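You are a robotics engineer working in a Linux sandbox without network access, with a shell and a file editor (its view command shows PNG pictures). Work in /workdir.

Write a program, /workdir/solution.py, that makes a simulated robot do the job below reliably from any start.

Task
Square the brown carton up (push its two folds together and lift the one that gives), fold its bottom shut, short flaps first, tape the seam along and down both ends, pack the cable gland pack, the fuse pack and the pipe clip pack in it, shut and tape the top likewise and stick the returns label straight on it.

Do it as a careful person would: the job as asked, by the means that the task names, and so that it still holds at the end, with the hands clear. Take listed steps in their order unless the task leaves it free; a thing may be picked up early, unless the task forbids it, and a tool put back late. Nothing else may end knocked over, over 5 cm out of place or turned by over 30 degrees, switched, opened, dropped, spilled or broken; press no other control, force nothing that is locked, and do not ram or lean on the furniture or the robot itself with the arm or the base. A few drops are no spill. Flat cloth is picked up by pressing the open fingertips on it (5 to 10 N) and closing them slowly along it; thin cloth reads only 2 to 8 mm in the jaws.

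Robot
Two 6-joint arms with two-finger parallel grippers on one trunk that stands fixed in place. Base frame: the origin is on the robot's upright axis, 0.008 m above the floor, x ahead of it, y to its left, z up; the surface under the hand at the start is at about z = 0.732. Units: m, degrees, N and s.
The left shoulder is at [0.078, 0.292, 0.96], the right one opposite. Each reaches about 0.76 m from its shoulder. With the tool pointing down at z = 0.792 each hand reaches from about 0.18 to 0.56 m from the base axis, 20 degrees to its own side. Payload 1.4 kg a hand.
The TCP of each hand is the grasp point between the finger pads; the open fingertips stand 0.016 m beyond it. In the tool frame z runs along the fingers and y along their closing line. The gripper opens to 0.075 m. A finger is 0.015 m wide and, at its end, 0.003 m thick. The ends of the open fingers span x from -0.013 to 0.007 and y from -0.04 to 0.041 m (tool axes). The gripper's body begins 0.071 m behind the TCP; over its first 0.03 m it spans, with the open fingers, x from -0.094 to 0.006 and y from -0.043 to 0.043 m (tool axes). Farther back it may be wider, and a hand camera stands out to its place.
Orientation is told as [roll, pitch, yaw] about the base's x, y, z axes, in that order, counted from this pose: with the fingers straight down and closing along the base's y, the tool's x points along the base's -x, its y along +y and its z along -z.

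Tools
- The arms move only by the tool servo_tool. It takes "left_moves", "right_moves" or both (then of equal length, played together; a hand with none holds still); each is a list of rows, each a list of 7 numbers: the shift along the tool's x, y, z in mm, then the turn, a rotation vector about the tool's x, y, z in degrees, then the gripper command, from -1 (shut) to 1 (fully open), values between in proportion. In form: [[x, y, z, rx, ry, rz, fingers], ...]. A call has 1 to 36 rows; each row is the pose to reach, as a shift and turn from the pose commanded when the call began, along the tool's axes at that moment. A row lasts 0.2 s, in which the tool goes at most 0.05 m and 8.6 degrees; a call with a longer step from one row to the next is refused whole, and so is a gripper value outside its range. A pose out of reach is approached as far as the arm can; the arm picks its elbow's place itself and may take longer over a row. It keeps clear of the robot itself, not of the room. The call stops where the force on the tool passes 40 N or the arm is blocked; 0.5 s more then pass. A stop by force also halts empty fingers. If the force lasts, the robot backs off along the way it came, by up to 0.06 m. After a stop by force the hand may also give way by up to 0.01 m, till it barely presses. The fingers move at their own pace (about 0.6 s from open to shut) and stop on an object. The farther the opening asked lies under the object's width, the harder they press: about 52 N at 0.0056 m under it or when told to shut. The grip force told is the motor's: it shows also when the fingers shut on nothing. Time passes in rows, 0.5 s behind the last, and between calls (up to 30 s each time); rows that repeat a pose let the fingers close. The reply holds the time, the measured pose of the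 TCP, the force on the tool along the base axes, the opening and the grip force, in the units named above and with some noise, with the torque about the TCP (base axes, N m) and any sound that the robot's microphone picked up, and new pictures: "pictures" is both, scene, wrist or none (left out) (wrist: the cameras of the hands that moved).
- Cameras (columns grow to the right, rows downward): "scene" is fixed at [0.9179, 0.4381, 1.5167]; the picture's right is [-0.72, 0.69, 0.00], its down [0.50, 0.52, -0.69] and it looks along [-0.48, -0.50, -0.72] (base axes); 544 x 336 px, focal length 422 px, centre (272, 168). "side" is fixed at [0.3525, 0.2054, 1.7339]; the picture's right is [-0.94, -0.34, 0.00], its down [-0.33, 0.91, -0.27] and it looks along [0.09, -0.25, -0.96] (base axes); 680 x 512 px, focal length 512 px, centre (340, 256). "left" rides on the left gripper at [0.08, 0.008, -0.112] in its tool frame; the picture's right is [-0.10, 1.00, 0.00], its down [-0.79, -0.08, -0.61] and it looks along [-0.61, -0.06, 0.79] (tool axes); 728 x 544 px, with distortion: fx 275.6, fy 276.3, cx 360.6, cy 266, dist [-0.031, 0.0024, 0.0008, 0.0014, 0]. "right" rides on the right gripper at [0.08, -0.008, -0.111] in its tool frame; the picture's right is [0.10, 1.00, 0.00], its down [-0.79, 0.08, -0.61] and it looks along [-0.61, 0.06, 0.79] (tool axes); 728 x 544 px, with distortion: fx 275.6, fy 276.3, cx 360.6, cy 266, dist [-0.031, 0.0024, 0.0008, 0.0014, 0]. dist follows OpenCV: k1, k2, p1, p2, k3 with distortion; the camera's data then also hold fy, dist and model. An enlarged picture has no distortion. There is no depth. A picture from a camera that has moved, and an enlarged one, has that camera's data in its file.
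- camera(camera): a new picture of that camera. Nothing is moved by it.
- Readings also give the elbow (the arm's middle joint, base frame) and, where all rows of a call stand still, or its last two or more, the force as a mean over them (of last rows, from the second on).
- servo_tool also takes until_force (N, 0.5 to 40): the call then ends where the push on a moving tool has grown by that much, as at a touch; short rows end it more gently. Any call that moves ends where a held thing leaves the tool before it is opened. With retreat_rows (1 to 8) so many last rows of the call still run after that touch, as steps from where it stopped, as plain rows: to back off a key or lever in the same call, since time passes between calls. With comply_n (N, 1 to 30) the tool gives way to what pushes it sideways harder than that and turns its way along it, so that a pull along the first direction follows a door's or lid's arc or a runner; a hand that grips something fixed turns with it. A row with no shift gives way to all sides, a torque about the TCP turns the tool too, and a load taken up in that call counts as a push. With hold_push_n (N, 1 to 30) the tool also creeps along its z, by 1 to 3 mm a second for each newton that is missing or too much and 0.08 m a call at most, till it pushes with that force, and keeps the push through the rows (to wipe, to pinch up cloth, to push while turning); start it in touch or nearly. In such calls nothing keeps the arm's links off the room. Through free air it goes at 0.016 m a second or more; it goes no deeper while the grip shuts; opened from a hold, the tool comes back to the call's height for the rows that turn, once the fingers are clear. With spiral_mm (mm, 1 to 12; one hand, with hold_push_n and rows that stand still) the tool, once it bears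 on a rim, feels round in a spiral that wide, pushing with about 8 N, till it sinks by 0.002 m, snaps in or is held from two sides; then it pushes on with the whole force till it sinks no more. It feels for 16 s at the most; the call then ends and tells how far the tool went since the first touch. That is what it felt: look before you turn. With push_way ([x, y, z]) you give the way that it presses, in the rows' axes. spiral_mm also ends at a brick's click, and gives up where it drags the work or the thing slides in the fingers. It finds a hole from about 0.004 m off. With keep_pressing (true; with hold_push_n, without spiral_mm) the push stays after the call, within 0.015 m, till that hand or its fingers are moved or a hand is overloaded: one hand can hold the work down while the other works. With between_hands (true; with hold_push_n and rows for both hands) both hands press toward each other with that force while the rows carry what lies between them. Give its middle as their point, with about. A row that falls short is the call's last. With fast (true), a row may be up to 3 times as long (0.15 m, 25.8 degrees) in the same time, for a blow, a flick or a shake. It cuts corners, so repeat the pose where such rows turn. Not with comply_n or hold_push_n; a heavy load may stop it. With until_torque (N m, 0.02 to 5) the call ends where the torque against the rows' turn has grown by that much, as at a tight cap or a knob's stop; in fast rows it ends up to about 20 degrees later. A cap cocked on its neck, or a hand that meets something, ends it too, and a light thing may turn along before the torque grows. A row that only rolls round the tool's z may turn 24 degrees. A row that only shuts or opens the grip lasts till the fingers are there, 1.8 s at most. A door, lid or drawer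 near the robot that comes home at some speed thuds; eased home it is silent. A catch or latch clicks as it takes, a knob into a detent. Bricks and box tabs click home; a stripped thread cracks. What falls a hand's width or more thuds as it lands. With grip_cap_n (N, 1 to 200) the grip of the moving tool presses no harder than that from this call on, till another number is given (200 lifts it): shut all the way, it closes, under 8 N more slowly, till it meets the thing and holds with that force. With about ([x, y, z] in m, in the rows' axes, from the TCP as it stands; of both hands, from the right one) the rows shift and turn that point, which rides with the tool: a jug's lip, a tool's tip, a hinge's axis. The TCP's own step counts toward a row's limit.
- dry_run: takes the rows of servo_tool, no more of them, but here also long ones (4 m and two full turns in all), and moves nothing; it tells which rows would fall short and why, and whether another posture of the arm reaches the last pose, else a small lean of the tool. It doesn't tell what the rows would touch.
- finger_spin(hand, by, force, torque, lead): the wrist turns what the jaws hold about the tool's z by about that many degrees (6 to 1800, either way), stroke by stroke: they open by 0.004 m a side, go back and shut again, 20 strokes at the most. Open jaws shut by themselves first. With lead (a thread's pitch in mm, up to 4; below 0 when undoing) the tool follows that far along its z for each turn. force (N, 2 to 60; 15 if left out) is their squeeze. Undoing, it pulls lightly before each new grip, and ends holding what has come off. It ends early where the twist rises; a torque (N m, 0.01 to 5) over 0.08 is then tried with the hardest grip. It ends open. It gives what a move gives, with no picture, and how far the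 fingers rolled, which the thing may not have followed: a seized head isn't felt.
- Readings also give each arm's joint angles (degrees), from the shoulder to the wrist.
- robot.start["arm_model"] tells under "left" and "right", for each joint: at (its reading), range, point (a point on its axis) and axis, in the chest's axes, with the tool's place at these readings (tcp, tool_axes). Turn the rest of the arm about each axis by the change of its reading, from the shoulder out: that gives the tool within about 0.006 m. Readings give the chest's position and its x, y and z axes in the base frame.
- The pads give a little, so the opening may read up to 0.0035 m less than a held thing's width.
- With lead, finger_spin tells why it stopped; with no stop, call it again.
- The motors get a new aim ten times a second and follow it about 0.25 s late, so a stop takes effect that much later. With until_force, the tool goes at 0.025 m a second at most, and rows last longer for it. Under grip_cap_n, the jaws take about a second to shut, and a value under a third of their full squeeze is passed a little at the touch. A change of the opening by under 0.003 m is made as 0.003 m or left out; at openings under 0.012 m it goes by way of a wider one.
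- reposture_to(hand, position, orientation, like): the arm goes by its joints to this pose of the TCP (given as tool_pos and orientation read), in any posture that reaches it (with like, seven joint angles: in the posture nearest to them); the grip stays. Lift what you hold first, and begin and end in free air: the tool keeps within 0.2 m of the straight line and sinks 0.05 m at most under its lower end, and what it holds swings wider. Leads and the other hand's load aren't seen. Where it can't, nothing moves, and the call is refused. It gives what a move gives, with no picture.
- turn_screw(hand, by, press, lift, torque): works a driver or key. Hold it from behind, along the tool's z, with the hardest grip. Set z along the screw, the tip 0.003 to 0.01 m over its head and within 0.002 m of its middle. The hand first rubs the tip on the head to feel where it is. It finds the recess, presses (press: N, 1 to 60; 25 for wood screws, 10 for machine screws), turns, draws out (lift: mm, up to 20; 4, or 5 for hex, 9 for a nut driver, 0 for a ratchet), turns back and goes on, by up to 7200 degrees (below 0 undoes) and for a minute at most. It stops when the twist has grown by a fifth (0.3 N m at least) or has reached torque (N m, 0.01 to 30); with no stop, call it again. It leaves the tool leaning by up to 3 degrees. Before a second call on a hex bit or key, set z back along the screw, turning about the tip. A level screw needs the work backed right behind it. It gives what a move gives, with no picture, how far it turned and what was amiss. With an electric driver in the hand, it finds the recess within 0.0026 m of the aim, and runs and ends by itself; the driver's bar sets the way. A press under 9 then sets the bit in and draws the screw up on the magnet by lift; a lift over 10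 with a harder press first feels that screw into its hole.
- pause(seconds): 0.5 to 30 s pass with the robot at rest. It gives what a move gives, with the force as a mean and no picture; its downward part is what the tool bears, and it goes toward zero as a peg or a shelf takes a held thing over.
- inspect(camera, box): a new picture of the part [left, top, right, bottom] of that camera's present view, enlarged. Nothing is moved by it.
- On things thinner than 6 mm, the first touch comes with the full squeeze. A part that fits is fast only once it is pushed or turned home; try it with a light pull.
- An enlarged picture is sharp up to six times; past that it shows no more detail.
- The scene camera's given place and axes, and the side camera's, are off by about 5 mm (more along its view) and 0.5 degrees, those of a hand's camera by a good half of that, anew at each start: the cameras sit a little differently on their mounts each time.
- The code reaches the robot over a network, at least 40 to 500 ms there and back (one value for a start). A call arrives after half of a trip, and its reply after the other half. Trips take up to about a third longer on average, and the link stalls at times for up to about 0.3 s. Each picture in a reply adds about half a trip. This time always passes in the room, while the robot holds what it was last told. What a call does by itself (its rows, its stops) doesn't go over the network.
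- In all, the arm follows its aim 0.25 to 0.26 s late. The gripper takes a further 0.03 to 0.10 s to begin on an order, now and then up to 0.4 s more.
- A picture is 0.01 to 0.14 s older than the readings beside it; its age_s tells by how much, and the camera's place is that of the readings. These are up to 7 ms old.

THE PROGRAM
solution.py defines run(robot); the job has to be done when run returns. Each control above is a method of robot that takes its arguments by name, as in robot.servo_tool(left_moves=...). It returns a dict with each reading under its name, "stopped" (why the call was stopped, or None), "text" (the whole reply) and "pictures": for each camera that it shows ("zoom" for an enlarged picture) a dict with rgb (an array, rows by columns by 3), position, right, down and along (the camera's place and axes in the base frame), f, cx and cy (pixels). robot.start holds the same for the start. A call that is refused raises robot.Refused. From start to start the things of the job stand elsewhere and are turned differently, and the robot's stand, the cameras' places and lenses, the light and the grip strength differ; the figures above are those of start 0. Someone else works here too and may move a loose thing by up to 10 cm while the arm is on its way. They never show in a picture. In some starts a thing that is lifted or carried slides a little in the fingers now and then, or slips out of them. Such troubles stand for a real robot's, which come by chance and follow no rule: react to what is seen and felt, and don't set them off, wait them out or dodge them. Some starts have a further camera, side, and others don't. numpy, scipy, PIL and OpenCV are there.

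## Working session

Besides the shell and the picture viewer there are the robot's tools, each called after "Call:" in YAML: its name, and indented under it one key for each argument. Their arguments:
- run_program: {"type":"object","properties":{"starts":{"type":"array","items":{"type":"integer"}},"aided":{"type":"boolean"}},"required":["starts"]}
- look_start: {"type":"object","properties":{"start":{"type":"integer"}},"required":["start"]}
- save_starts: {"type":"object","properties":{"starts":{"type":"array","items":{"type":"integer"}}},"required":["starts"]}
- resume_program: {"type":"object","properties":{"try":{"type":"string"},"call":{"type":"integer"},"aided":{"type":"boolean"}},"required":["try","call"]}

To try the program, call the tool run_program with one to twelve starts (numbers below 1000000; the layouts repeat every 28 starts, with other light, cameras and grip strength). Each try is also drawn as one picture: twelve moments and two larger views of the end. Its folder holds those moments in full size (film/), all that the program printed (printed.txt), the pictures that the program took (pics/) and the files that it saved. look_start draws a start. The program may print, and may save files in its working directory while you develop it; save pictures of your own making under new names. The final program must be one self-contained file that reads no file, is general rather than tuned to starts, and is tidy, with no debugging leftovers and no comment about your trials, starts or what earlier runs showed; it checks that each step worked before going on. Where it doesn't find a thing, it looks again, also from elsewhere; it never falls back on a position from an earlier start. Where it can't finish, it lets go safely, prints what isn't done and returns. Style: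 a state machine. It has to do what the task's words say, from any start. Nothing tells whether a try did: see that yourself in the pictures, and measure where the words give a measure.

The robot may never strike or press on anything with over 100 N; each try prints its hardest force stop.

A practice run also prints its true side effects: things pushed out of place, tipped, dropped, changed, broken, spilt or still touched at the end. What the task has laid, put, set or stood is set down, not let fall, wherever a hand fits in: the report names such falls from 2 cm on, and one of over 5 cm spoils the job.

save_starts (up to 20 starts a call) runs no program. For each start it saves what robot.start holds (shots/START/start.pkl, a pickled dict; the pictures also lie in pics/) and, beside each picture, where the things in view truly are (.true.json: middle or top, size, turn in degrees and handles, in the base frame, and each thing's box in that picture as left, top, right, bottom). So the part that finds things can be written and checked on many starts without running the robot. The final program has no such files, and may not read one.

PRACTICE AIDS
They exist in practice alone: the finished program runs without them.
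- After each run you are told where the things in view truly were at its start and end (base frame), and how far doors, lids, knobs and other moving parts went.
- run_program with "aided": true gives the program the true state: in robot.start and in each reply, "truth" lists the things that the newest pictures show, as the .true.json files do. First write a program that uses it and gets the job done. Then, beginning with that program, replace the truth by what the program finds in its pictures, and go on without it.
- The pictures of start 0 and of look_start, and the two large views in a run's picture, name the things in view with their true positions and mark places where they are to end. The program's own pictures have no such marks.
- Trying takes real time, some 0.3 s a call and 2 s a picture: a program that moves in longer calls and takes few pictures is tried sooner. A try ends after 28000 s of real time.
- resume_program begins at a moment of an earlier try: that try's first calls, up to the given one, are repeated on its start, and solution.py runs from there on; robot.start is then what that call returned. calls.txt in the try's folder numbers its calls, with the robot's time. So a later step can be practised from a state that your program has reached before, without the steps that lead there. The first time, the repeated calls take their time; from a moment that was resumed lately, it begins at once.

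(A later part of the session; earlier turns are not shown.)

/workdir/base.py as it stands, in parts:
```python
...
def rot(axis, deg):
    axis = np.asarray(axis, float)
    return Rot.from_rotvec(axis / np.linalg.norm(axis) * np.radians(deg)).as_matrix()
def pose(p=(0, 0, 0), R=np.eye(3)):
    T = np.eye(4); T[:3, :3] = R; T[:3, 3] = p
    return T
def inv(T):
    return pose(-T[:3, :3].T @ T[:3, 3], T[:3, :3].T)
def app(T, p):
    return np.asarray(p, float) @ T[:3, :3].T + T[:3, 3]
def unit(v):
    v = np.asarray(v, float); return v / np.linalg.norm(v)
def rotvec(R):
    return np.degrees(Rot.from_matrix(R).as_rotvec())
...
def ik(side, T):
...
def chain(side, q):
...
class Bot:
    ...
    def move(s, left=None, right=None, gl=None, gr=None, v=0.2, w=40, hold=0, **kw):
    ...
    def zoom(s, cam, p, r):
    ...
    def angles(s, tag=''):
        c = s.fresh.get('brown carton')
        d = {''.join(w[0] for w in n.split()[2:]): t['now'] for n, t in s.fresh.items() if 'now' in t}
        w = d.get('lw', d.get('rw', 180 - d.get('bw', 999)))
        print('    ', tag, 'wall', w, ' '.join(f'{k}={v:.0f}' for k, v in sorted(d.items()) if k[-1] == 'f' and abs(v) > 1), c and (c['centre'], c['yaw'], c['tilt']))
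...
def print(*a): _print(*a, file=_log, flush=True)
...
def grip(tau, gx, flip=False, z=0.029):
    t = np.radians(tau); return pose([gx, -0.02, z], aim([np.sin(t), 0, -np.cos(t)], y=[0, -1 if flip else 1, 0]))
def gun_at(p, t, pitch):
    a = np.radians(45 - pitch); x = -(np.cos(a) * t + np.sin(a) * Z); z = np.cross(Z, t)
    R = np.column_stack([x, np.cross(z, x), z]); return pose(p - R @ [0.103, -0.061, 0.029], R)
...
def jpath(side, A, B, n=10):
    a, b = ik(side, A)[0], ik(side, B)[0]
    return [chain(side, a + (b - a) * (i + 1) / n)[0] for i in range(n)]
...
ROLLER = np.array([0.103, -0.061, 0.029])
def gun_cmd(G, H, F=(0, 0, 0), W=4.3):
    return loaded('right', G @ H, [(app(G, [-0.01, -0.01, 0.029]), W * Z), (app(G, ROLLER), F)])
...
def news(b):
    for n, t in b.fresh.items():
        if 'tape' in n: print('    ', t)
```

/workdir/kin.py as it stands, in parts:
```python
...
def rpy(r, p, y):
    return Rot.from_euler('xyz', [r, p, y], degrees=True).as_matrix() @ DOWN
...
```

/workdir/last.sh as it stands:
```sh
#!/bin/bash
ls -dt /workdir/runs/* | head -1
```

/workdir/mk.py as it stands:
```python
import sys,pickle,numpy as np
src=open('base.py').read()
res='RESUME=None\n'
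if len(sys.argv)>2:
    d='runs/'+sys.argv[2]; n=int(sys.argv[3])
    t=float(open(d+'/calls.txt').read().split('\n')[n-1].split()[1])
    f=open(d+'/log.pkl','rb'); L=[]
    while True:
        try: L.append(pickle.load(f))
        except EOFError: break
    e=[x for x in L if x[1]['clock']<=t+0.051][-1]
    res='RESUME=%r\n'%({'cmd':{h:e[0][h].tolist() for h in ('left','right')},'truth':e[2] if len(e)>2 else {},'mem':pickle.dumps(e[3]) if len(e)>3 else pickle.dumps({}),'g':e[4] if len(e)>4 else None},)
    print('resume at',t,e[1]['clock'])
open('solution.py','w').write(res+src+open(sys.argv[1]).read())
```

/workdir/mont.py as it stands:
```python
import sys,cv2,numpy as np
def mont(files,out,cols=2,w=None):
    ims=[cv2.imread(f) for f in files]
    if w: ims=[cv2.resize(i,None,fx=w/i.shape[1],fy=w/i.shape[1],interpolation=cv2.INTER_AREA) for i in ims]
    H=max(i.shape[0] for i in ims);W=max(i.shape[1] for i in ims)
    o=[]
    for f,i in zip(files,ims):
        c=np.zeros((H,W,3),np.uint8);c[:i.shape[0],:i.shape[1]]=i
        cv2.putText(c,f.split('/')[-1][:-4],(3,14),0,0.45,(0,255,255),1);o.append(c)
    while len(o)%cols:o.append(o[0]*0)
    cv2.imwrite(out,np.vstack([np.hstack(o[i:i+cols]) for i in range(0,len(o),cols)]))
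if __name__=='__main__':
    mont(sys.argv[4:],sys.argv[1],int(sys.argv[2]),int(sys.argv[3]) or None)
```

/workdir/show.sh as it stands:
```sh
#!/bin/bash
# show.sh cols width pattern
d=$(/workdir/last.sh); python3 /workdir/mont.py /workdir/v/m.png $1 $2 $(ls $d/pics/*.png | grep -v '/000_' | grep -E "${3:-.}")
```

```bash
cd /workdir && cat $(./last.sh)/log.txt | head -32; ./show.sh 3 480 'zoom'; ls $(./last.sh)/pics/*.png | xargs -n1 basename | tr '\n' ' '
```

```text
(array([  44.127,   73.06 ,  119.655, -113.166,   72.252, -171.098]), np.float64(0.20502146519126951))
!! out of reach left -53.1 (array([  44.127,   73.06 ,  119.655, -113.166,   72.252, -171.098]), np.float64(0.205021443754964))
 l p 394,71,907 e 6,151,37 | -41,65,28 F -0,1,2 g 75.0
 r p 478,-222,977 e -10,-26,-3 | 9,8,3 F -1,-0,-2 g 21.9
     {'name': 'blue tape gun', 'centre': [0.475, -0.264, 0.949], 'size': [0.307, 0.125, 0.058], 'yaw': -87.0, 'tilt': 86, 'foot_top_z': [0.788, 1.111], 'handles': [[0.47, -0.194, 1.013]]}
roller [-0.011  0.002  0.038]
 r p 469,-212,932 e -11,-19,15 | 8,5,3 F -0,-0,-1 g 21.9
     {'name': 'blue tape gun', 'centre': [0.466, -0.255, 0.904], 'size': [0.307, 0.125, 0.058], 'yaw': -89.0, 'tilt': 84, 'foot_top_z': [0.741, 1.067], 'handles': [[0.462, -0.186, 0.969]]}
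      wall 2.0  ([0.476, -0.08, 0.744], -91.0, 2)
roller [-0.026  0.013 -0.008]
 r p 462,-174,931 e -15,-21,14 | 8,6,3 F -1,-2,-2 g 21.9
     {'name': 'blue tape gun', 'centre': [0.46, -0.218, 0.904], 'size': [0.307, 0.125, 0.058], 'yaw': -90.0, 'tilt': 83, 'foot_top_z': [0.742, 1.067], 'handles': [[0.456, -0.148, 0.969]]}
      wall 2.0  ([0.476, -0.08, 0.744], -91.0, 2)
roller [-0.035  0.049 -0.007]
 r p 456,-134,934 e -18,-21,16 | 8,7,4 F -2,-2,-4 g 21.9
     {'name': 'blue tape gun', 'centre': [0.455, -0.178, 0.907], 'size': [0.307, 0.125, 0.058], 'yaw': -89.0, 'tilt': 83, 'foot_top_z': [0.744, 1.07], 'handles': [[0.45, -0.108, 0.972]]}
      wall 2.0  ([0.476, -0.08, 0.74], -91.0, 0)
roller [-0.04   0.091 -0.005]
clock: 34.9
left_tool_pos: [0.3937, 0.071, 0.9069]
left_orientation: [80.3, 10.6, -120.1]
left_ft_force: [0.0, 1.8, 2.5]
left_mean force: [-0.26, 0.73, 1.35]
left_torque: [0.0, 0.01, -0.01]
left_finger_gap: 0.075
left_grasp_force: 0.0
left_joint angles: [48.4, 29.5, 0.0, 157.5, -86.9, 109.8, -97.3]
left_elbow: [0.1598, 0.1879, 1.19]
right_tool_pos: [0.4564, -0.134, 0.9344]
right_orientation: [-56.1, -47.7, 61.4]
right_ft_force: [-1.7, -1.7, -3.8]
right_mean force: [-1.92, -1.63, -3.6]
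017_scene.png 019_zoom.png 020_left.png 021_zoom.png 024_zoom.png 025_left.png 026_zoom.png 029_zoom.png 030_left.png 032_zoom.png 
```

View /workdir/v/m.png

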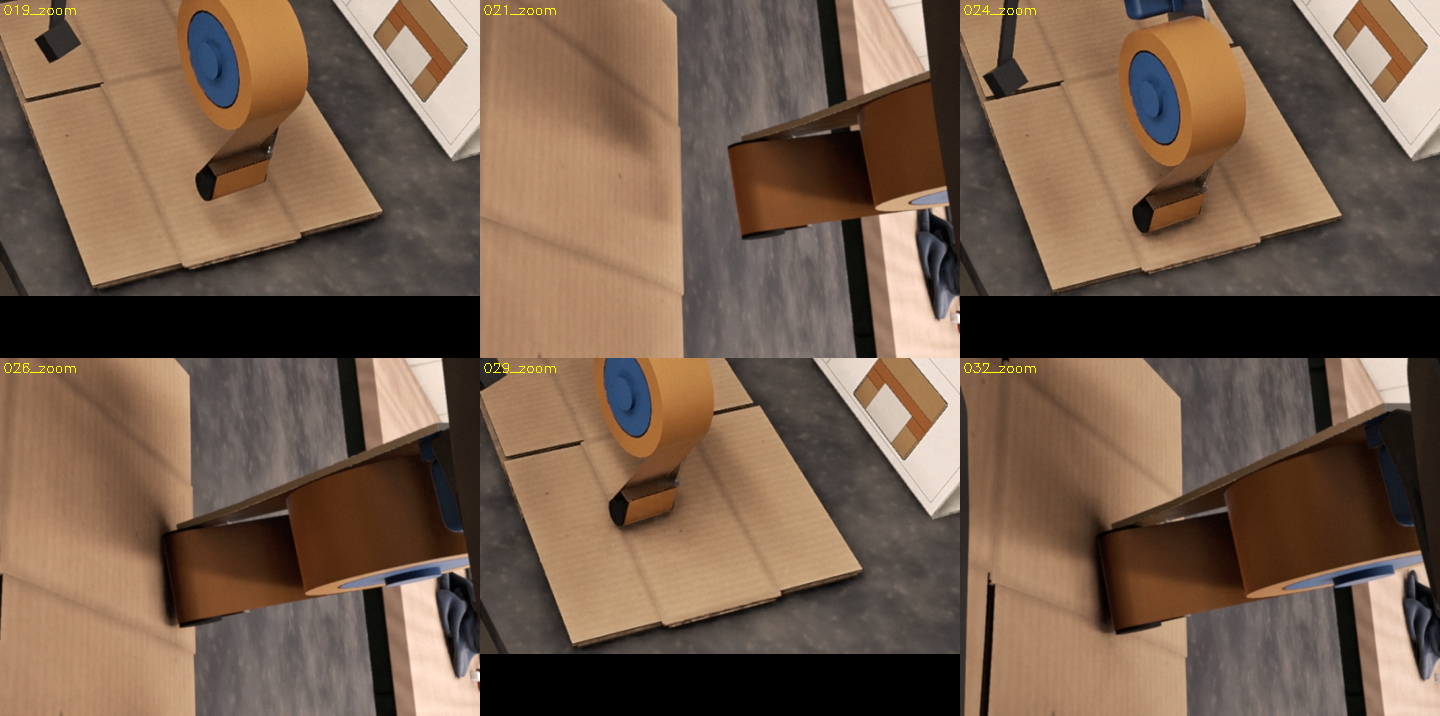

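```bash
cd /workdir && cat >> base.py <<'EOF'
def gun_servo(b, G, H, F=(0, 0, 0), n=2, v=0.05, **kw):
    F = np.asarray(F, float); off = b.mem.setdefault('off', np.zeros(6))
    for i in range(n):
        q = ik('right', gun_cmd(G, H, F))[0] + off
        b.move(right=chain('right', q)[0], v=v, **kw); kw = {}
        M = b.T['right'] @ inv(H); e = app(M, ROLLER) - app(G, ROLLER)
        G2 = pose(unit(F) * (unit(F) @ e)) @ G if F.any() else G
        off += 0.8 * (ik('right', G2 @ H)[0] - ik('right', b.T['right'])[0])
    print('roller err', (e * 1000).round(0), rotvec(M[:3, :3] @ G[:3, :3].T).round(0), 'off', off.round(1), 'F', b.o['right_ft_force'])
EOF
cat > e5.py <<'EOF'
def run(robot):
    b = Bot(robot)
    H = grip(20, -0.085, True, 0.02)
    C = pose([0.476, -0.08, 0.738], rot(Z, -91)); t = rot(Z, 92) @ X
    p = app(C, [0.10, 0.0, 0.010 + 0.0115])
    gun_servo(b, gun_at(p + 0.03 * Z, t, 0), H, n=3); news(b)
    for f in (5, 10, 15):
        gun_servo(b, gun_at(p, t, 0), H, -f * Z); news(b)
    b.zoom('scene', p + 0.02 * Z, 0.1)
    for d in (0.02, 0.04, 0.06):
        gun_servo(b, gun_at(p + d * t, t, 0), H, -15 * Z, n=1); b.angles()
    news(b)
    b.zoom('scene', p + 0.02 * Z, 0.1)
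EOF
python3 mk.py e5.py 013_start15 13
```

```text
resume at 23.8 23.6
```

Call:
resume_program:
  try: "013_start15"
  call: 13
  aided: true

```text
start 15: the program ran to its end; ended at 40 s after 14 calls; force stops 0; side effects: pk gun is still touched; picture: runs/015_start15/film.png
truly, at the start (base frame, m): brown carton middle [0.476, -0.08, 0.74], turned -91.0 degrees; cable gland pack middle [0.307, 0.097, 0.758], turned -174.0 degrees; brown carton inside top [0.432, -0.08, 0.817], turned -91.0 degrees; fuse pack middle [0.309, 0.205, 0.748], turned -107.0 degrees; pipe clip pack middle [0.458, 0.253, 0.757], turned -90.0 degrees; returns label middle [0.566, 0.209, 0.813], turned -63.0 degrees; brown carton left bottom flap middle [0.392, -0.044, 0.746], turned to 0.0 degrees (shut 90.0, open 0.0); brown carton front bottom flap middle [0.387, -0.079, 0.74], turned to 0.0 degrees (shut 90.0, open 0.0); brown carton back bottom flap middle [0.385, -0.229, 0.749], turned to 0.0 degrees (shut 90.0, open 0.0); label feeder middle [0.589, 0.221, 0.776], turned -63.0 degrees; brown carton left wall middle [0.477, -0.045, 0.746], turned to 2.0 degrees (shut 90.0, open 0.0); brown carton right bottom flap middle [0.389, -0.264, 0.742], turned to -0.0 degrees (shut 90.0, open 0.0); brown carton back wall middle [0.474, -0.23, 0.749], turned to 178.0 degrees (shut 90.0, open 0.0); brown carton left top flap middle [0.562, -0.046, 0.746], turned to 0.0 degrees (shut 90.0, open 0.0); brown carton right wall middle [0.473, -0.265, 0.742], turned to 2.0 degrees (shut 90.0, open 0.0); brown carton front top flap middle [0.565, -0.082, 0.74], turned to 0.0 degrees (shut 90.0, open 0.0)
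truly, at the end (base frame, m): brown carton middle [0.476, -0.08, 0.74], turned -91.0 degrees; cable gland pack middle [0.307, 0.097, 0.758], turned -174.0 degrees; brown carton inside top [0.432, -0.08, 0.817], turned -91.0 degrees; fuse pack middle [0.309, 0.205, 0.748], turned -107.0 degrees; pipe clip pack middle [0.458, 0.253, 0.757], turned -90.0 degrees; returns label middle [0.566, 0.209, 0.813], turned -63.0 degrees; blue tape gun middle [0.473, -0.07, 0.891], turned -90.0 degrees; brown carton left wall middle [0.477, -0.045, 0.746], turned to 2.0 degrees (shut 90.0, open 0.0); brown carton left top flap middle [0.562, -0.046, 0.746], turned to 0.0 degrees (shut 90.0, open 0.0); brown carton left bottom flap middle [0.392, -0.044, 0.746], turned to 0.0 degrees (shut 90.0, open 0.0); brown carton front top flap middle [0.565, -0.082, 0.74], turned to 0.0 degrees (shut 90.0, open 0.0); brown carton front bottom flap middle [0.387, -0.079, 0.74], turned to 0.0 degrees (shut 90.0, open 0.0); brown carton back wall middle [0.474, -0.23, 0.749], turned to 178.0 degrees (shut 90.0, open 0.0); label feeder middle [0.589, 0.221, 0.776], turned -63.0 degrees; brown carton back top flap middle [0.563, -0.231, 0.749], turned to 0.0 degrees (shut 90.0, open 0.0); brown carton back bottom flap middle [0.385, -0.229, 0.749], turned to 0.0 degrees (shut 90.0, open 0.0)
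truly, parts that move: brown carton left bottom flap turns from 90 (shut) to 0 (open) degrees: 0 at the start, 0 to 0 on the way, 0 at the end; brown carton front bottom flap turns from 90 (shut) to 0 (open) degrees: 0 at the start, 0 to 0 on the way, 0 at the end; brown carton back bottom flap turns from 90 (shut) to 0 (open) degrees: 0 at the start, 0 to 0 on the way, 0 at the end; brown carton left wall turns from 90 (shut) to 0 (open) degrees: 2 at the start, 2 to 2 on the way, 2 at the end; brown carton right bottom flap turns from 90 (shut) to 0 (open) degrees: -0 at the start, -0 to -0 on the way, -0 at the end; brown carton back wall turns from 90 (shut) to 0 (open) degrees: 178 at the start, 178 to 178 on the way, 178 at the end; brown carton left top flap turns from 90 (shut) to 0 (open) degrees: 0 at the start, 0 to 0 on the way, 0 at the end; brown carton right wall turns from 90 (shut) to 0 (open) degrees: 2 at the start, 2 to 2 on the way, 2 at the end
```

```bash
cd /workdir && cat $(./last.sh)/log.txt | head -32; ./show.sh 3 480 'zoom'
```

```text
roller err [-0.  1.  1.] [ 0. -0. -0.] off [ 0.1  0.8 -0.3 -0.4  0.5 -0.5] F [-0.9, -2.4, -4.1]
     {'name': 'blue tape gun', 'centre': [0.477, -0.121, 0.932], 'size': [0.307, 0.125, 0.058], 'yaw': -88.0, 'tilt': 89, 'foot_top_z': [0.782, 1.082], 'handles': [[0.474, -0.041, 0.983]]}
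roller err [ 1.  3. -7.] [ 0. -0.  0.] off [ 0.   1.1  0.6 -2.   1.4 -1.8] F [1.2, 1.0, -0.6]
     {'name': 'blue tape gun', 'centre': [0.478, -0.12, 0.896], 'size': [0.307, 0.125, 0.058], 'yaw': -88.0, 'tilt': 89, 'foot_top_z': [0.746, 1.046], 'handles': [[0.474, -0.039, 0.946]]}
roller err [ 2.  2. -9.] [ 0. -0.  0.] off [-0.1  1.2  0.6 -1.5  1.9 -2. ] F [0.3, 1.4, 3.9]
     {'name': 'blue tape gun', 'centre': [0.477, -0.121, 0.895], 'size': [0.307, 0.125, 0.058], 'yaw': -88.0, 'tilt': 90, 'foot_top_z': [0.746, 1.045], 'handles': [[0.473, -0.04, 0.946]]}
roller err [  1.   3. -11.] [ 1. -0.  0.] off [-0.1  1.6  0.6 -1.5  2.5 -2.5] F [0.6, 0.9, 8.2]
     {'name': 'blue tape gun', 'centre': [0.476, -0.121, 0.895], 'size': [0.307, 0.125, 0.058], 'yaw': -88.0, 'tilt': 90, 'foot_top_z': [0.745, 1.045], 'handles': [[0.473, -0.04, 0.945]]}
roller err [ -5. -14. -12.] [-2.  1. -1.] off [ 0.2  1.5  0.  -1.8  2.  -1.7] F [0.3, -1.3, 7.4]
      wall 2.0  ([0.476, -0.08, 0.74], -91.0, 0)
roller err [-12. -23. -12.] [-4.  2. -1.] off [ 0.4  1.3 -0.6 -3.8  1.1 -0.8] F [-0.7, -2.7, 7.5]
      wall 2.0  ([0.476, -0.08, 0.74], -91.0, 0)
roller err [ -4.  -9. -12.] [-2.  1. -1.] off [ 0.5  1.  -0.6 -4.5  0.5 -0.5] F [-1.3, -4.2, 8.2]
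      wall 2.0  ([0.476, -0.08, 0.74], -91.0, 0)
     {'name': 'blue tape gun', 'centre': [0.473, -0.07, 0.891], 'size': [0.307, 0.125, 0.058], 'yaw': -90.0, 'tilt': 89, 'foot_top_z': [0.745, 1.038], 'handles': [[0.472, 0.013, 0.937]]}
```

View /workdir/v/m.png

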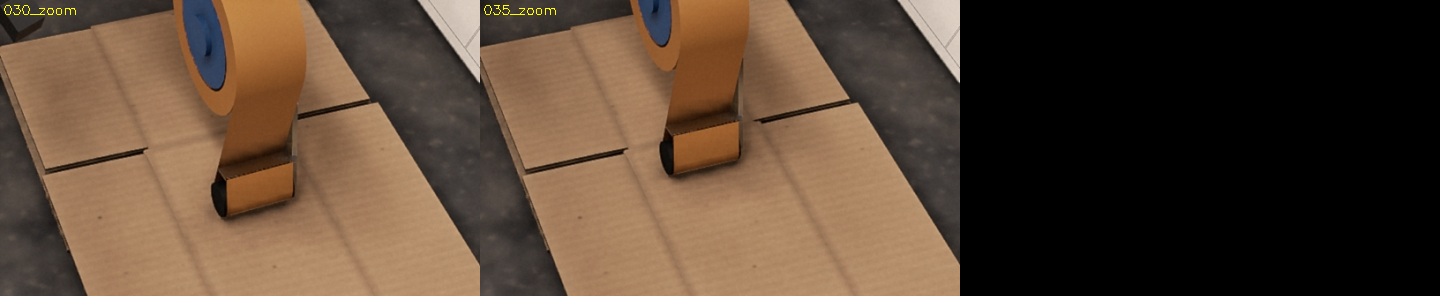

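```bash
cd /workdir && ls runs/00[3-7]*/pics/*zoom.png; python3 mont.py v/m.png 5 300 runs/00[3-6]*/pics/*zoom.png
```

```text
runs/003_start0/pics/001_zoom.png
runs/003_start0/pics/002_zoom.png
runs/003_start0/pics/003_zoom.png
runs/003_start0/pics/004_zoom.png
runs/003_start0/pics/005_zoom.png
runs/003_start0/pics/006_zoom.png
runs/003_start0/pics/007_zoom.png
runs/003_start0/pics/008_zoom.png
runs/003_start7/pics/001_zoom.png
runs/003_start7/pics/002_zoom.png
runs/003_start7/pics/003_zoom.png
runs/003_start7/pics/004_zoom.png
runs/003_start7/pics/005_zoom.png
runs/003_start7/pics/006_zoom.png
runs/004_start4/pics/001_zoom.png
runs/004_start4/pics/002_zoom.png
runs/004_start4/pics/003_zoom.png
runs/004_start4/pics/004_zoom.png
runs/004_start7/pics/001_zoom.png
runs/004_start7/pics/002_zoom.png
runs/004_start7/pics/003_zoom.png
runs/004_start7/pics/004_zoom.png
runs/004_start7/pics/005_zoom.png
runs/004_start7/pics/006_zoom.png
runs/004_start7/pics/007_zoom.png
runs/005_start6/pics/002_zoom.png
runs/005_start6/pics/005_zoom.png
runs/005_start6/pics/007_zoom.png
runs/005_start6/pics/008_zoom.png
```

View /workdir/v/m.png

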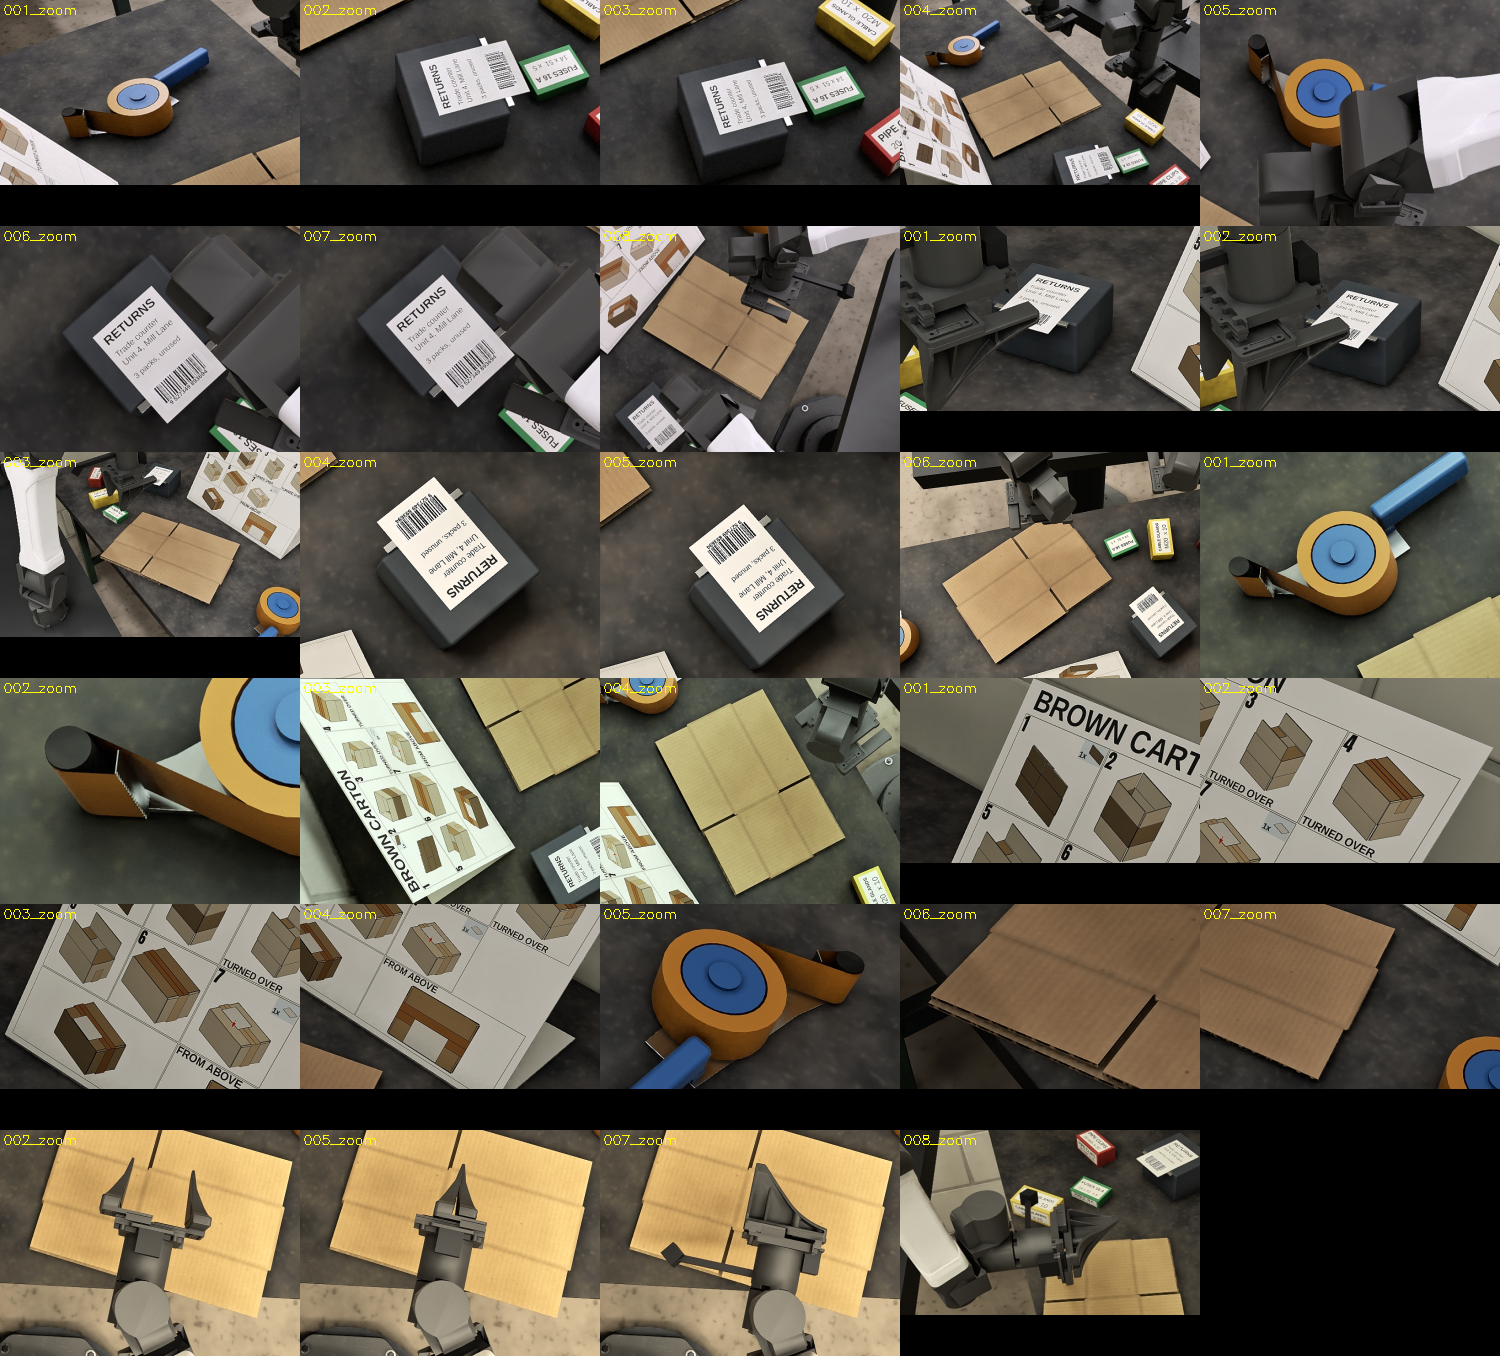

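```bash
cd /workdir && python3 mont.py v/m.png 2 680 runs/004_start4/pics/001_zoom.png runs/004_start4/pics/002_zoom.png runs/003_start0/pics/005_zoom.png runs/004_start7/pics/005_zoom.png
```

```text
(no output)
```

View /workdir/v/m.png

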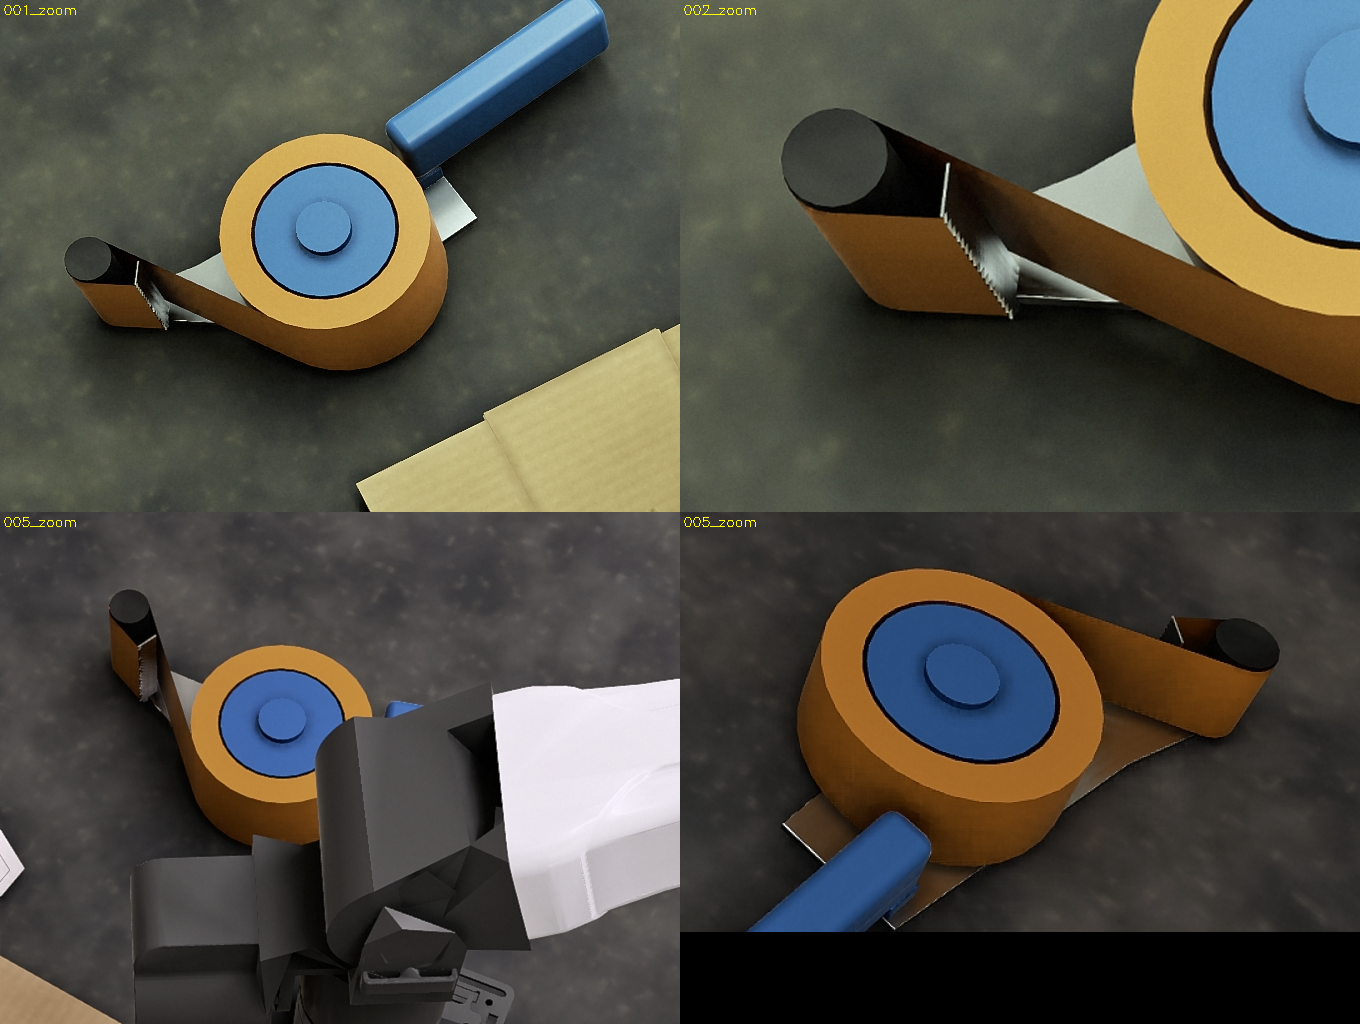

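```bash
cd /workdir && cat > e5.py <<'EOF'
def run(robot):
    b = Bot(robot)
    H = grip(20, -0.085, True, 0.02)
    C = pose([0.476, -0.08, 0.738], rot(Z, -91)); t = rot(Z, 179) @ X
    p = app(C, [-0.035, 0.01, 0.008 + 0.0115])
    print(ik('right', gun_at(p, t, 0) @ H), ik('right', gun_at(p, t, 30) @ H))
    b.move(right=jpath('right', b.cmd['right'], gun_cmd(gun_at(p + 0.06 * Z, t, 0), H)))
    gun_servo(b, gun_at(p + 0.03 * Z, t, 0), H, n=2); news(b)
    gun_servo(b, gun_at(p, t, 0), H, -10 * Z); news(b)
    for d in (0.02, 0.04):
        gun_servo(b, gun_at(p + d * t, t, 0), H, -8 * Z, n=1); b.angles()
    gun_servo(b, gun_at(p + 0.04 * t + 0.03 * Z, t, 0), H, n=1)
    b.zoom('scene', p + 0.02 * Z, 0.12)
    t = rot(Z, 92) @ X
    p = app(C, [0.22, 0.0, 0.008 + 0.0115])
    b.move(right=jpath('right', b.cmd['right'], gun_cmd(gun_at(p + 0.06 * Z, t, 0), H)))
    for a in (-25, -50, -75):
        print(a, ik('right', gun_at(p, t, a) @ H))
        gun_servo(b, gun_at(p + 0.03 * Z, t, a), H, n=1)
        gun_servo(b, gun_at(p, t, a), H, -10 * Z); news(b)
        b.zoom('scene', p + 0.02 * Z, 0.12)
        gun_servo(b, gun_at(p + 0.03 * t + 0.03 * Z, t, a), H, n=1); b.angles()
    gun_servo(b, gun_at(p + 0.03 * t + 0.03 * Z, t, 0), H, n=1); b.angles()
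    b.zoom('scene', p + 0.02 * Z, 0.12)
EOF
python3 mk.py e5.py 013_start15 13
```

```text
resume at 23.8 23.6
```

Call:
resume_program:
  try: "013_start15"
  call: 13
  aided: true

```text
start 15: the program ran to its end; ended at 78 s after 27 calls; force stops 0; side effects: pk gun is still touched; picture: runs/016_start15/film.png
truly, at the start (base frame, m): brown carton middle [0.476, -0.08, 0.74], turned -91.0 degrees; cable gland pack middle [0.307, 0.097, 0.758], turned -174.0 degrees; brown carton inside top [0.432, -0.08, 0.817], turned -91.0 degrees; fuse pack middle [0.309, 0.205, 0.748], turned -107.0 degrees; pipe clip pack middle [0.458, 0.253, 0.757], turned -90.0 degrees; returns label middle [0.566, 0.209, 0.813], turned -63.0 degrees; brown carton left bottom flap middle [0.392, -0.044, 0.746], turned to 0.0 degrees (shut 90.0, open 0.0); brown carton front bottom flap middle [0.387, -0.079, 0.74], turned to 0.0 degrees (shut 90.0, open 0.0); brown carton back bottom flap middle [0.385, -0.229, 0.749], turned to 0.0 degrees (shut 90.0, open 0.0); label feeder middle [0.589, 0.221, 0.776], turned -63.0 degrees; brown carton left wall middle [0.477, -0.045, 0.746], turned to 2.0 degrees (shut 90.0, open 0.0); brown carton right bottom flap middle [0.389, -0.264, 0.742], turned to -0.0 degrees (shut 90.0, open 0.0); brown carton back wall middle [0.474, -0.23, 0.749], turned to 178.0 degrees (shut 90.0, open 0.0); brown carton left top flap middle [0.562, -0.046, 0.746], turned to 0.0 degrees (shut 90.0, open 0.0); brown carton right wall middle [0.473, -0.265, 0.742], turned to 2.0 degrees (shut 90.0, open 0.0); brown carton front top flap middle [0.565, -0.082, 0.74], turned to 0.0 degrees (shut 90.0, open 0.0)
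truly, at the end (base frame, m): brown carton middle [0.476, -0.08, 0.74], turned -91.0 degrees; cable gland pack middle [0.307, 0.097, 0.758], turned -174.0 degrees; brown carton inside top [0.432, -0.08, 0.817], turned -91.0 degrees; fuse pack middle [0.309, 0.205, 0.748], turned -107.0 degrees; pipe clip pack middle [0.458, 0.253, 0.757], turned -90.0 degrees; returns label middle [0.566, 0.209, 0.813], turned -63.0 degrees; blue tape gun middle [0.467, -0.212, 0.928], turned -90.0 degrees; brown carton back wall middle [0.474, -0.23, 0.749], turned to 178.0 degrees (shut 90.0, open 0.0); brown carton back top flap middle [0.563, -0.231, 0.749], turned to 0.0 degrees (shut 90.0, open 0.0); brown carton back bottom flap middle [0.385, -0.229, 0.749], turned to 0.0 degrees (shut 90.0, open 0.0); brown carton right wall middle [0.473, -0.265, 0.742], turned to 2.0 degrees (shut 90.0, open 0.0); brown carton left wall middle [0.477, -0.045, 0.746], turned to 2.0 degrees (shut 90.0, open 0.0); brown carton right top flap middle [0.558, -0.266, 0.742], turned to 0.0 degrees (shut 90.0, open 0.0); brown carton right bottom flap middle [0.389, -0.264, 0.742], turned to 0.0 degrees (shut 90.0, open 0.0); brown carton front top flap middle [0.565, -0.081, 0.74], turned to 0.0 degrees (shut 90.0, open 0.0); brown carton front bottom flap middle [0.387, -0.079, 0.74], turned to 0.0 degrees (shut 90.0, open 0.0)
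truly, parts that move: brown carton left bottom flap turns from 90 (shut) to 0 (open) degrees: 0 at the start, 0 to 0 on the way, 0 at the end; brown carton front bottom flap turns from 90 (shut) to 0 (open) degrees: 0 at the start, 0 to 0 on the way, 0 at the end; brown carton back bottom flap turns from 90 (shut) to 0 (open) degrees: 0 at the start, 0 to 0 on the way, 0 at the end; brown carton left wall turns from 90 (shut) to 0 (open) degrees: 2 at the start, 2 to 2 on the way, 2 at the end; brown carton right bottom flap turns from 90 (shut) to 0 (open) degrees: -0 at the start, -0 to -0 on the way, 0 at the end; brown carton back wall turns from 90 (shut) to 0 (open) degrees: 178 at the start, 178 to 178 on the way, 178 at the end; brown carton left top flap turns from 90 (shut) to 0 (open) degrees: 0 at the start, 0 to 0 on the way, 0 at the end; brown carton right wall turns from 90 (shut) to 0 (open) degrees: 2 at the start, 2 to 2 on the way, 2 at the end
```

```bash
cd /workdir && cat $(./last.sh)/log.txt | head -42; ./show.sh 3 480 'zoom'
```

```text
(array([ 26.596,   9.77 , 148.513, -47.864,  43.883, -61.801]), np.float64(0.317334138292549)) (array([  38.773,   56.591,  163.247, -123.927,   59.278,  -78.895]), np.float64(0.3798903270679055))
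roller err [1. 1. 1.] [ 0. -0.  0.] off [-0.1  0.7  0.3 -0.3 -0.5 -0.4] F [0.9, -1.3, -1.7]
     {'name': 'blue tape gun', 'centre': [0.429, -0.046, 0.926], 'size': [0.307, 0.125, 0.058], 'yaw': -2.0, 'tilt': 89, 'foot_top_z': [0.773, 1.079], 'handles': [[0.351, -0.044, 0.98]]}
roller err [-3.  2. -7.] [-0.  0.  1.] off [ 0.   1.9  0.1 -2.1  0.5 -0.3] F [-1.0, -0.8, 7.4]
     {'name': 'blue tape gun', 'centre': [0.428, -0.044, 0.894], 'size': [0.307, 0.125, 0.058], 'yaw': -1.0, 'tilt': 89, 'foot_top_z': [0.743, 1.046], 'handles': [[0.349, -0.043, 0.947]]}
roller err [ 7. -1. -4.] [-0. -1.  0.] off [ 0.2  1.   0.5 -1.7  0.4  0.6] F [2.3, 0.1, 1.2]
      wall 2.0  ([0.476, -0.08, 0.74], -91.0, 0)
roller err [ 3. -3. -4.] [-0. -0. -0.] off [ 0.2  0.9  0.5 -1.7 -0.1  0.9] F [2.1, 0.7, 1.9]
      wall 2.0  ([0.476, -0.08, 0.74], -91.0, 0)
roller err [ -5.  -1. -10.] [ 0.  1. -0.] off [ 0.2 -0.2 -0.3  0.  -0.1  0.3] F [1.3, 1.8, -5.9]
-25 (array([ 11.154,  -0.548, 143.309, -33.291, 105.366, -15.821]), np.float64(0.29594625614290887))
roller err [9. 5. 6.] [ 0. -1. -0.] off [-0.3 -0.6  0.5  0.6 -0.7  0.2] F [2.2, 1.1, -4.5]
roller err [-2. -3. -4.] [-0.  0.  0.] off [-0.2  0.9  0.6 -2.5 -0.5  0.4] F [0.0, 0.3, 5.5]
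     {'name': 'blue tape gun', 'centre': [0.473, -0.308, 0.909], 'size': [0.307, 0.125, 0.058], 'yaw': -91.0, 'tilt': 89, 'foot_top_z': [0.742, 1.075], 'handles': [[0.473, -0.257, 0.988]]}
roller err [ 3.  3. -8.] [ 1. -0.  0.] off [ 0.1 -0.2 -0.1 -0.6  0.3 -0. ] F [1.4, 0.3, -4.7]
      wall 2.0  ([0.476, -0.08, 0.74], -91.0, 0)
-50 (array([-13.994,   1.194, 141.482, -31.837,  73.287,  -0.928]), np.float64(0.288541362316979))
roller err [2. 1. 4.] [-0. -1.  0.] off [-0.1  0.5 -0.5 -0.1  0.1 -0. ] F [-3.7, 1.2, -4.5]
roller err [ 2. -5.  1.] [-1. -0. -0.] off [-0.1  0.3 -0.3  0.3 -0.7  1.1] F [-1.2, -0.1, 6.9]
     {'name': 'blue tape gun', 'centre': [0.477, -0.373, 0.897], 'size': [0.307, 0.125, 0.058], 'yaw': 100.0, 'tilt': 90, 'foot_top_z': [0.739, 1.054], 'handles': [[0.477, -0.361, 0.991]]}
roller err [-3.  5. -4.] [1. 1. 0.] off [ 0.2 -0.5 -0.3  0.4  0.   0.3] F [0.0, 0.3, -4.9]
      wall 2.0  ([0.476, -0.08, 0.74], -91.0, 0)
-75 (array([-32.618,  19.974, 133.871, -40.19 ,  47.579,  15.104]), np.float64(0.2583319786842024))
roller err [-2.  4.  4.] [ 0.  0. -0.] off [-0.2  0.5 -0.6 -0.5 -0.4  0.1] F [-1.9, 1.1, -2.1]
roller err [ 8. -9.  3.] [-2. -1. -0.] off [ 0.   0.   0.3  1.6 -0.7  1.4] F [0.4, -2.6, 7.2]
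     {'name': 'blue tape gun', 'centre': [0.482, -0.426, 0.858], 'size': [0.307, 0.125, 0.058], 'yaw': 92.0, 'tilt': 90, 'foot_top_z': [0.693, 1.022], 'handles': [[0.483, -0.456, 0.948]]}
roller err [-7.  8.  0.] [2. 2. 0.] off [ 0.2 -0.4  0.4  0.7  0.1  0.3] F [1.7, -0.6, -5.1]
      wall 2.0  ([0.476, -0.08, 0.74], -91.0, 0)
roller err [-7. -0. -2.] [0. 1. 0.] off [ 0.1  0.4 -0.2 -0.4  0.3 -0.5] F [-1.7, -2.2, -3.7]
      wall 2.0  ([0.476, -0.08, 0.74], -91.0, 0)
```

View /workdir/v/m.png

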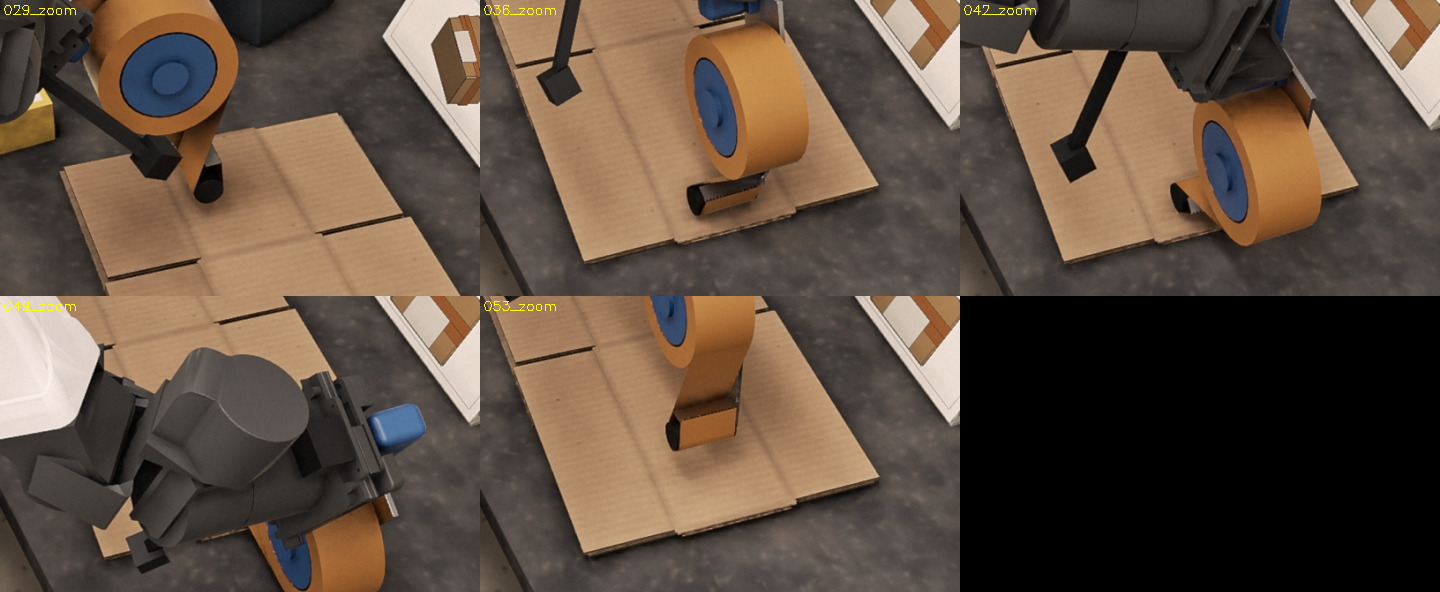

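```bash
cd /workdir
cat > fr.py <<'EOF'
import pickle,glob,numpy as np
exec(open('kin.py').read())
for d in ['runs/011_start22','runs/013_start15','runs/008_start22']:
    f=open(d+'/log.pkl','rb');L=[]
    while True:
        try:L.append(pickle.load(f))
        except EOFError:break
    for h in ('left','right'):
        prev=None
        for e in L[:3]:
            o=e[1];T=pose(o[h+'_tool_pos'],rpy(*o[h+'_orientation']));q=ik(h,T)[0];c=ik(h,e[0][h])[0]
            j=np.array(o[h+'_joint angles'])[[0,1,3,4,5,6]]
            print(d[5:8],h[0],(c-q).round(2),(c-(prev if prev is not None else np.array([23,23,84,73,90,22]))).round(0),(q-j).round(1));prev=c
EOF
python3 fr.py
```

```text
011 l [ 0.04  0.53  0.53 -0.77 -0.66  0.24] [ -8.   1.  23. -32. -19.   1.] [-0.  -0.  -0.1  0.1  0.   0. ]
011 l [ 0.04  1.11  0.53 -1.17 -0.51  0.22] [  0.  14.   7. -21.   0.   0.] [-0.  0. -0.  0. -0.  0.]
011 l [ 1.3   0.87 -0.17 -1.99 -2.11  1.1 ] [ 2. -0. -1. -2. -2.  2.] [ 0.   0.  -0.   0.1  0.  -0. ]
011 r [-0.08  0.6  -0.43  0.13 -0.45 -0.02] [-27.  16.   1. -12. -24. -34.] [-0.  -0.1  0.2 -0.2  0.1 -0. ]
011 r [-0.11  1.4  -0.12 -0.28 -0.31 -0.04] [  0.  11.   6. -17.   0.   0.] [-0.  -0.   0.  -0.1  0.   0. ]
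011 r [ 0.96  1.07  0.77 -0.07 -1.93  0.68] [ 3. -0.  1.  0. -4.  2.] [-0.  -0.  -0.1  0.1 -0.   0. ]
013 l [ 0.02  0.08 -0.12  0.13 -0.04  0.02] [-2. -3.  3.  0.  0. -1.] [ 0.  -0.1 -0.1 -0.  -0.   0. ]
013 l [ 0.    0.08 -0.11  0.13 -0.04  0.  ] [0. 0. 0. 0. 0. 0.] [ 0.  -0.  -0.1 -0.  -0.   0. ]
013 l [ 0.02  0.08 -0.1   0.11 -0.04  0.02] [0. 0. 0. 0. 0. 0.] [ 0.  -0.1 -0.1  0.  -0.   0. ]
013 r [-0.22  0.92 -0.96  0.74 -0.5  -0.26] [-56.  17. -19. -21. -20. -61.] [ 0.  -0.   0.   0.1 -0.1 -0.1]
013 r [-0.24  0.61 -0.05 -0.04  0.    0.45] [ -8.  25. -24.  18.   0. 141.] [-0. -0.  0. -0.  0. -0.]
013 r [-0.05  0.67  0.54 -0.59 -0.02  0.41] [  0.   6.   9. -15.   0.   0.] [-0.   0.1 -0.2  0.1  0.   0. ]
008 l [ 0.08  0.44  0.74 -0.79 -0.58  0.38] [ -9.  -2.  22. -27. -19.   0.] [ 0.   0.1 -0.1  0.1 -0.  -0.1]
008 l [ 0.14  0.89  0.89 -1.43 -0.36  0.41] [  1.  17.   9. -26.   0.   1.] [-0.   0.  -0.1  0.1 -0.1 -0. ]
008 l [ 0.74  0.61 -0.44 -1.44 -1.77  1.06] [ 3. -0. -1. -1. -3.  3.] [ 0.   0.   0.   0.   0.1 -0.1]
008 r [ 0.01  0.81 -0.71  0.39 -0.39 -0.1 ] [-32.  20.  -5.  -2. -38. -43.] [-0.1 -0.   0.1  0.   0.   0. ]
008 r [ 0.03  1.36 -0.2  -0.55 -0.03  0.03] [  0.  14.   6. -20.   0.   0.] [ 0.   0.  -0.1  0.1 -0.  -0.1]
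008 r [ 0.89  0.45  0.33  0.08 -1.54  0.75] [ 3. -1.  2. -0. -3.  2.] [ 0. -0. -0.  0. -0.  0.]
```

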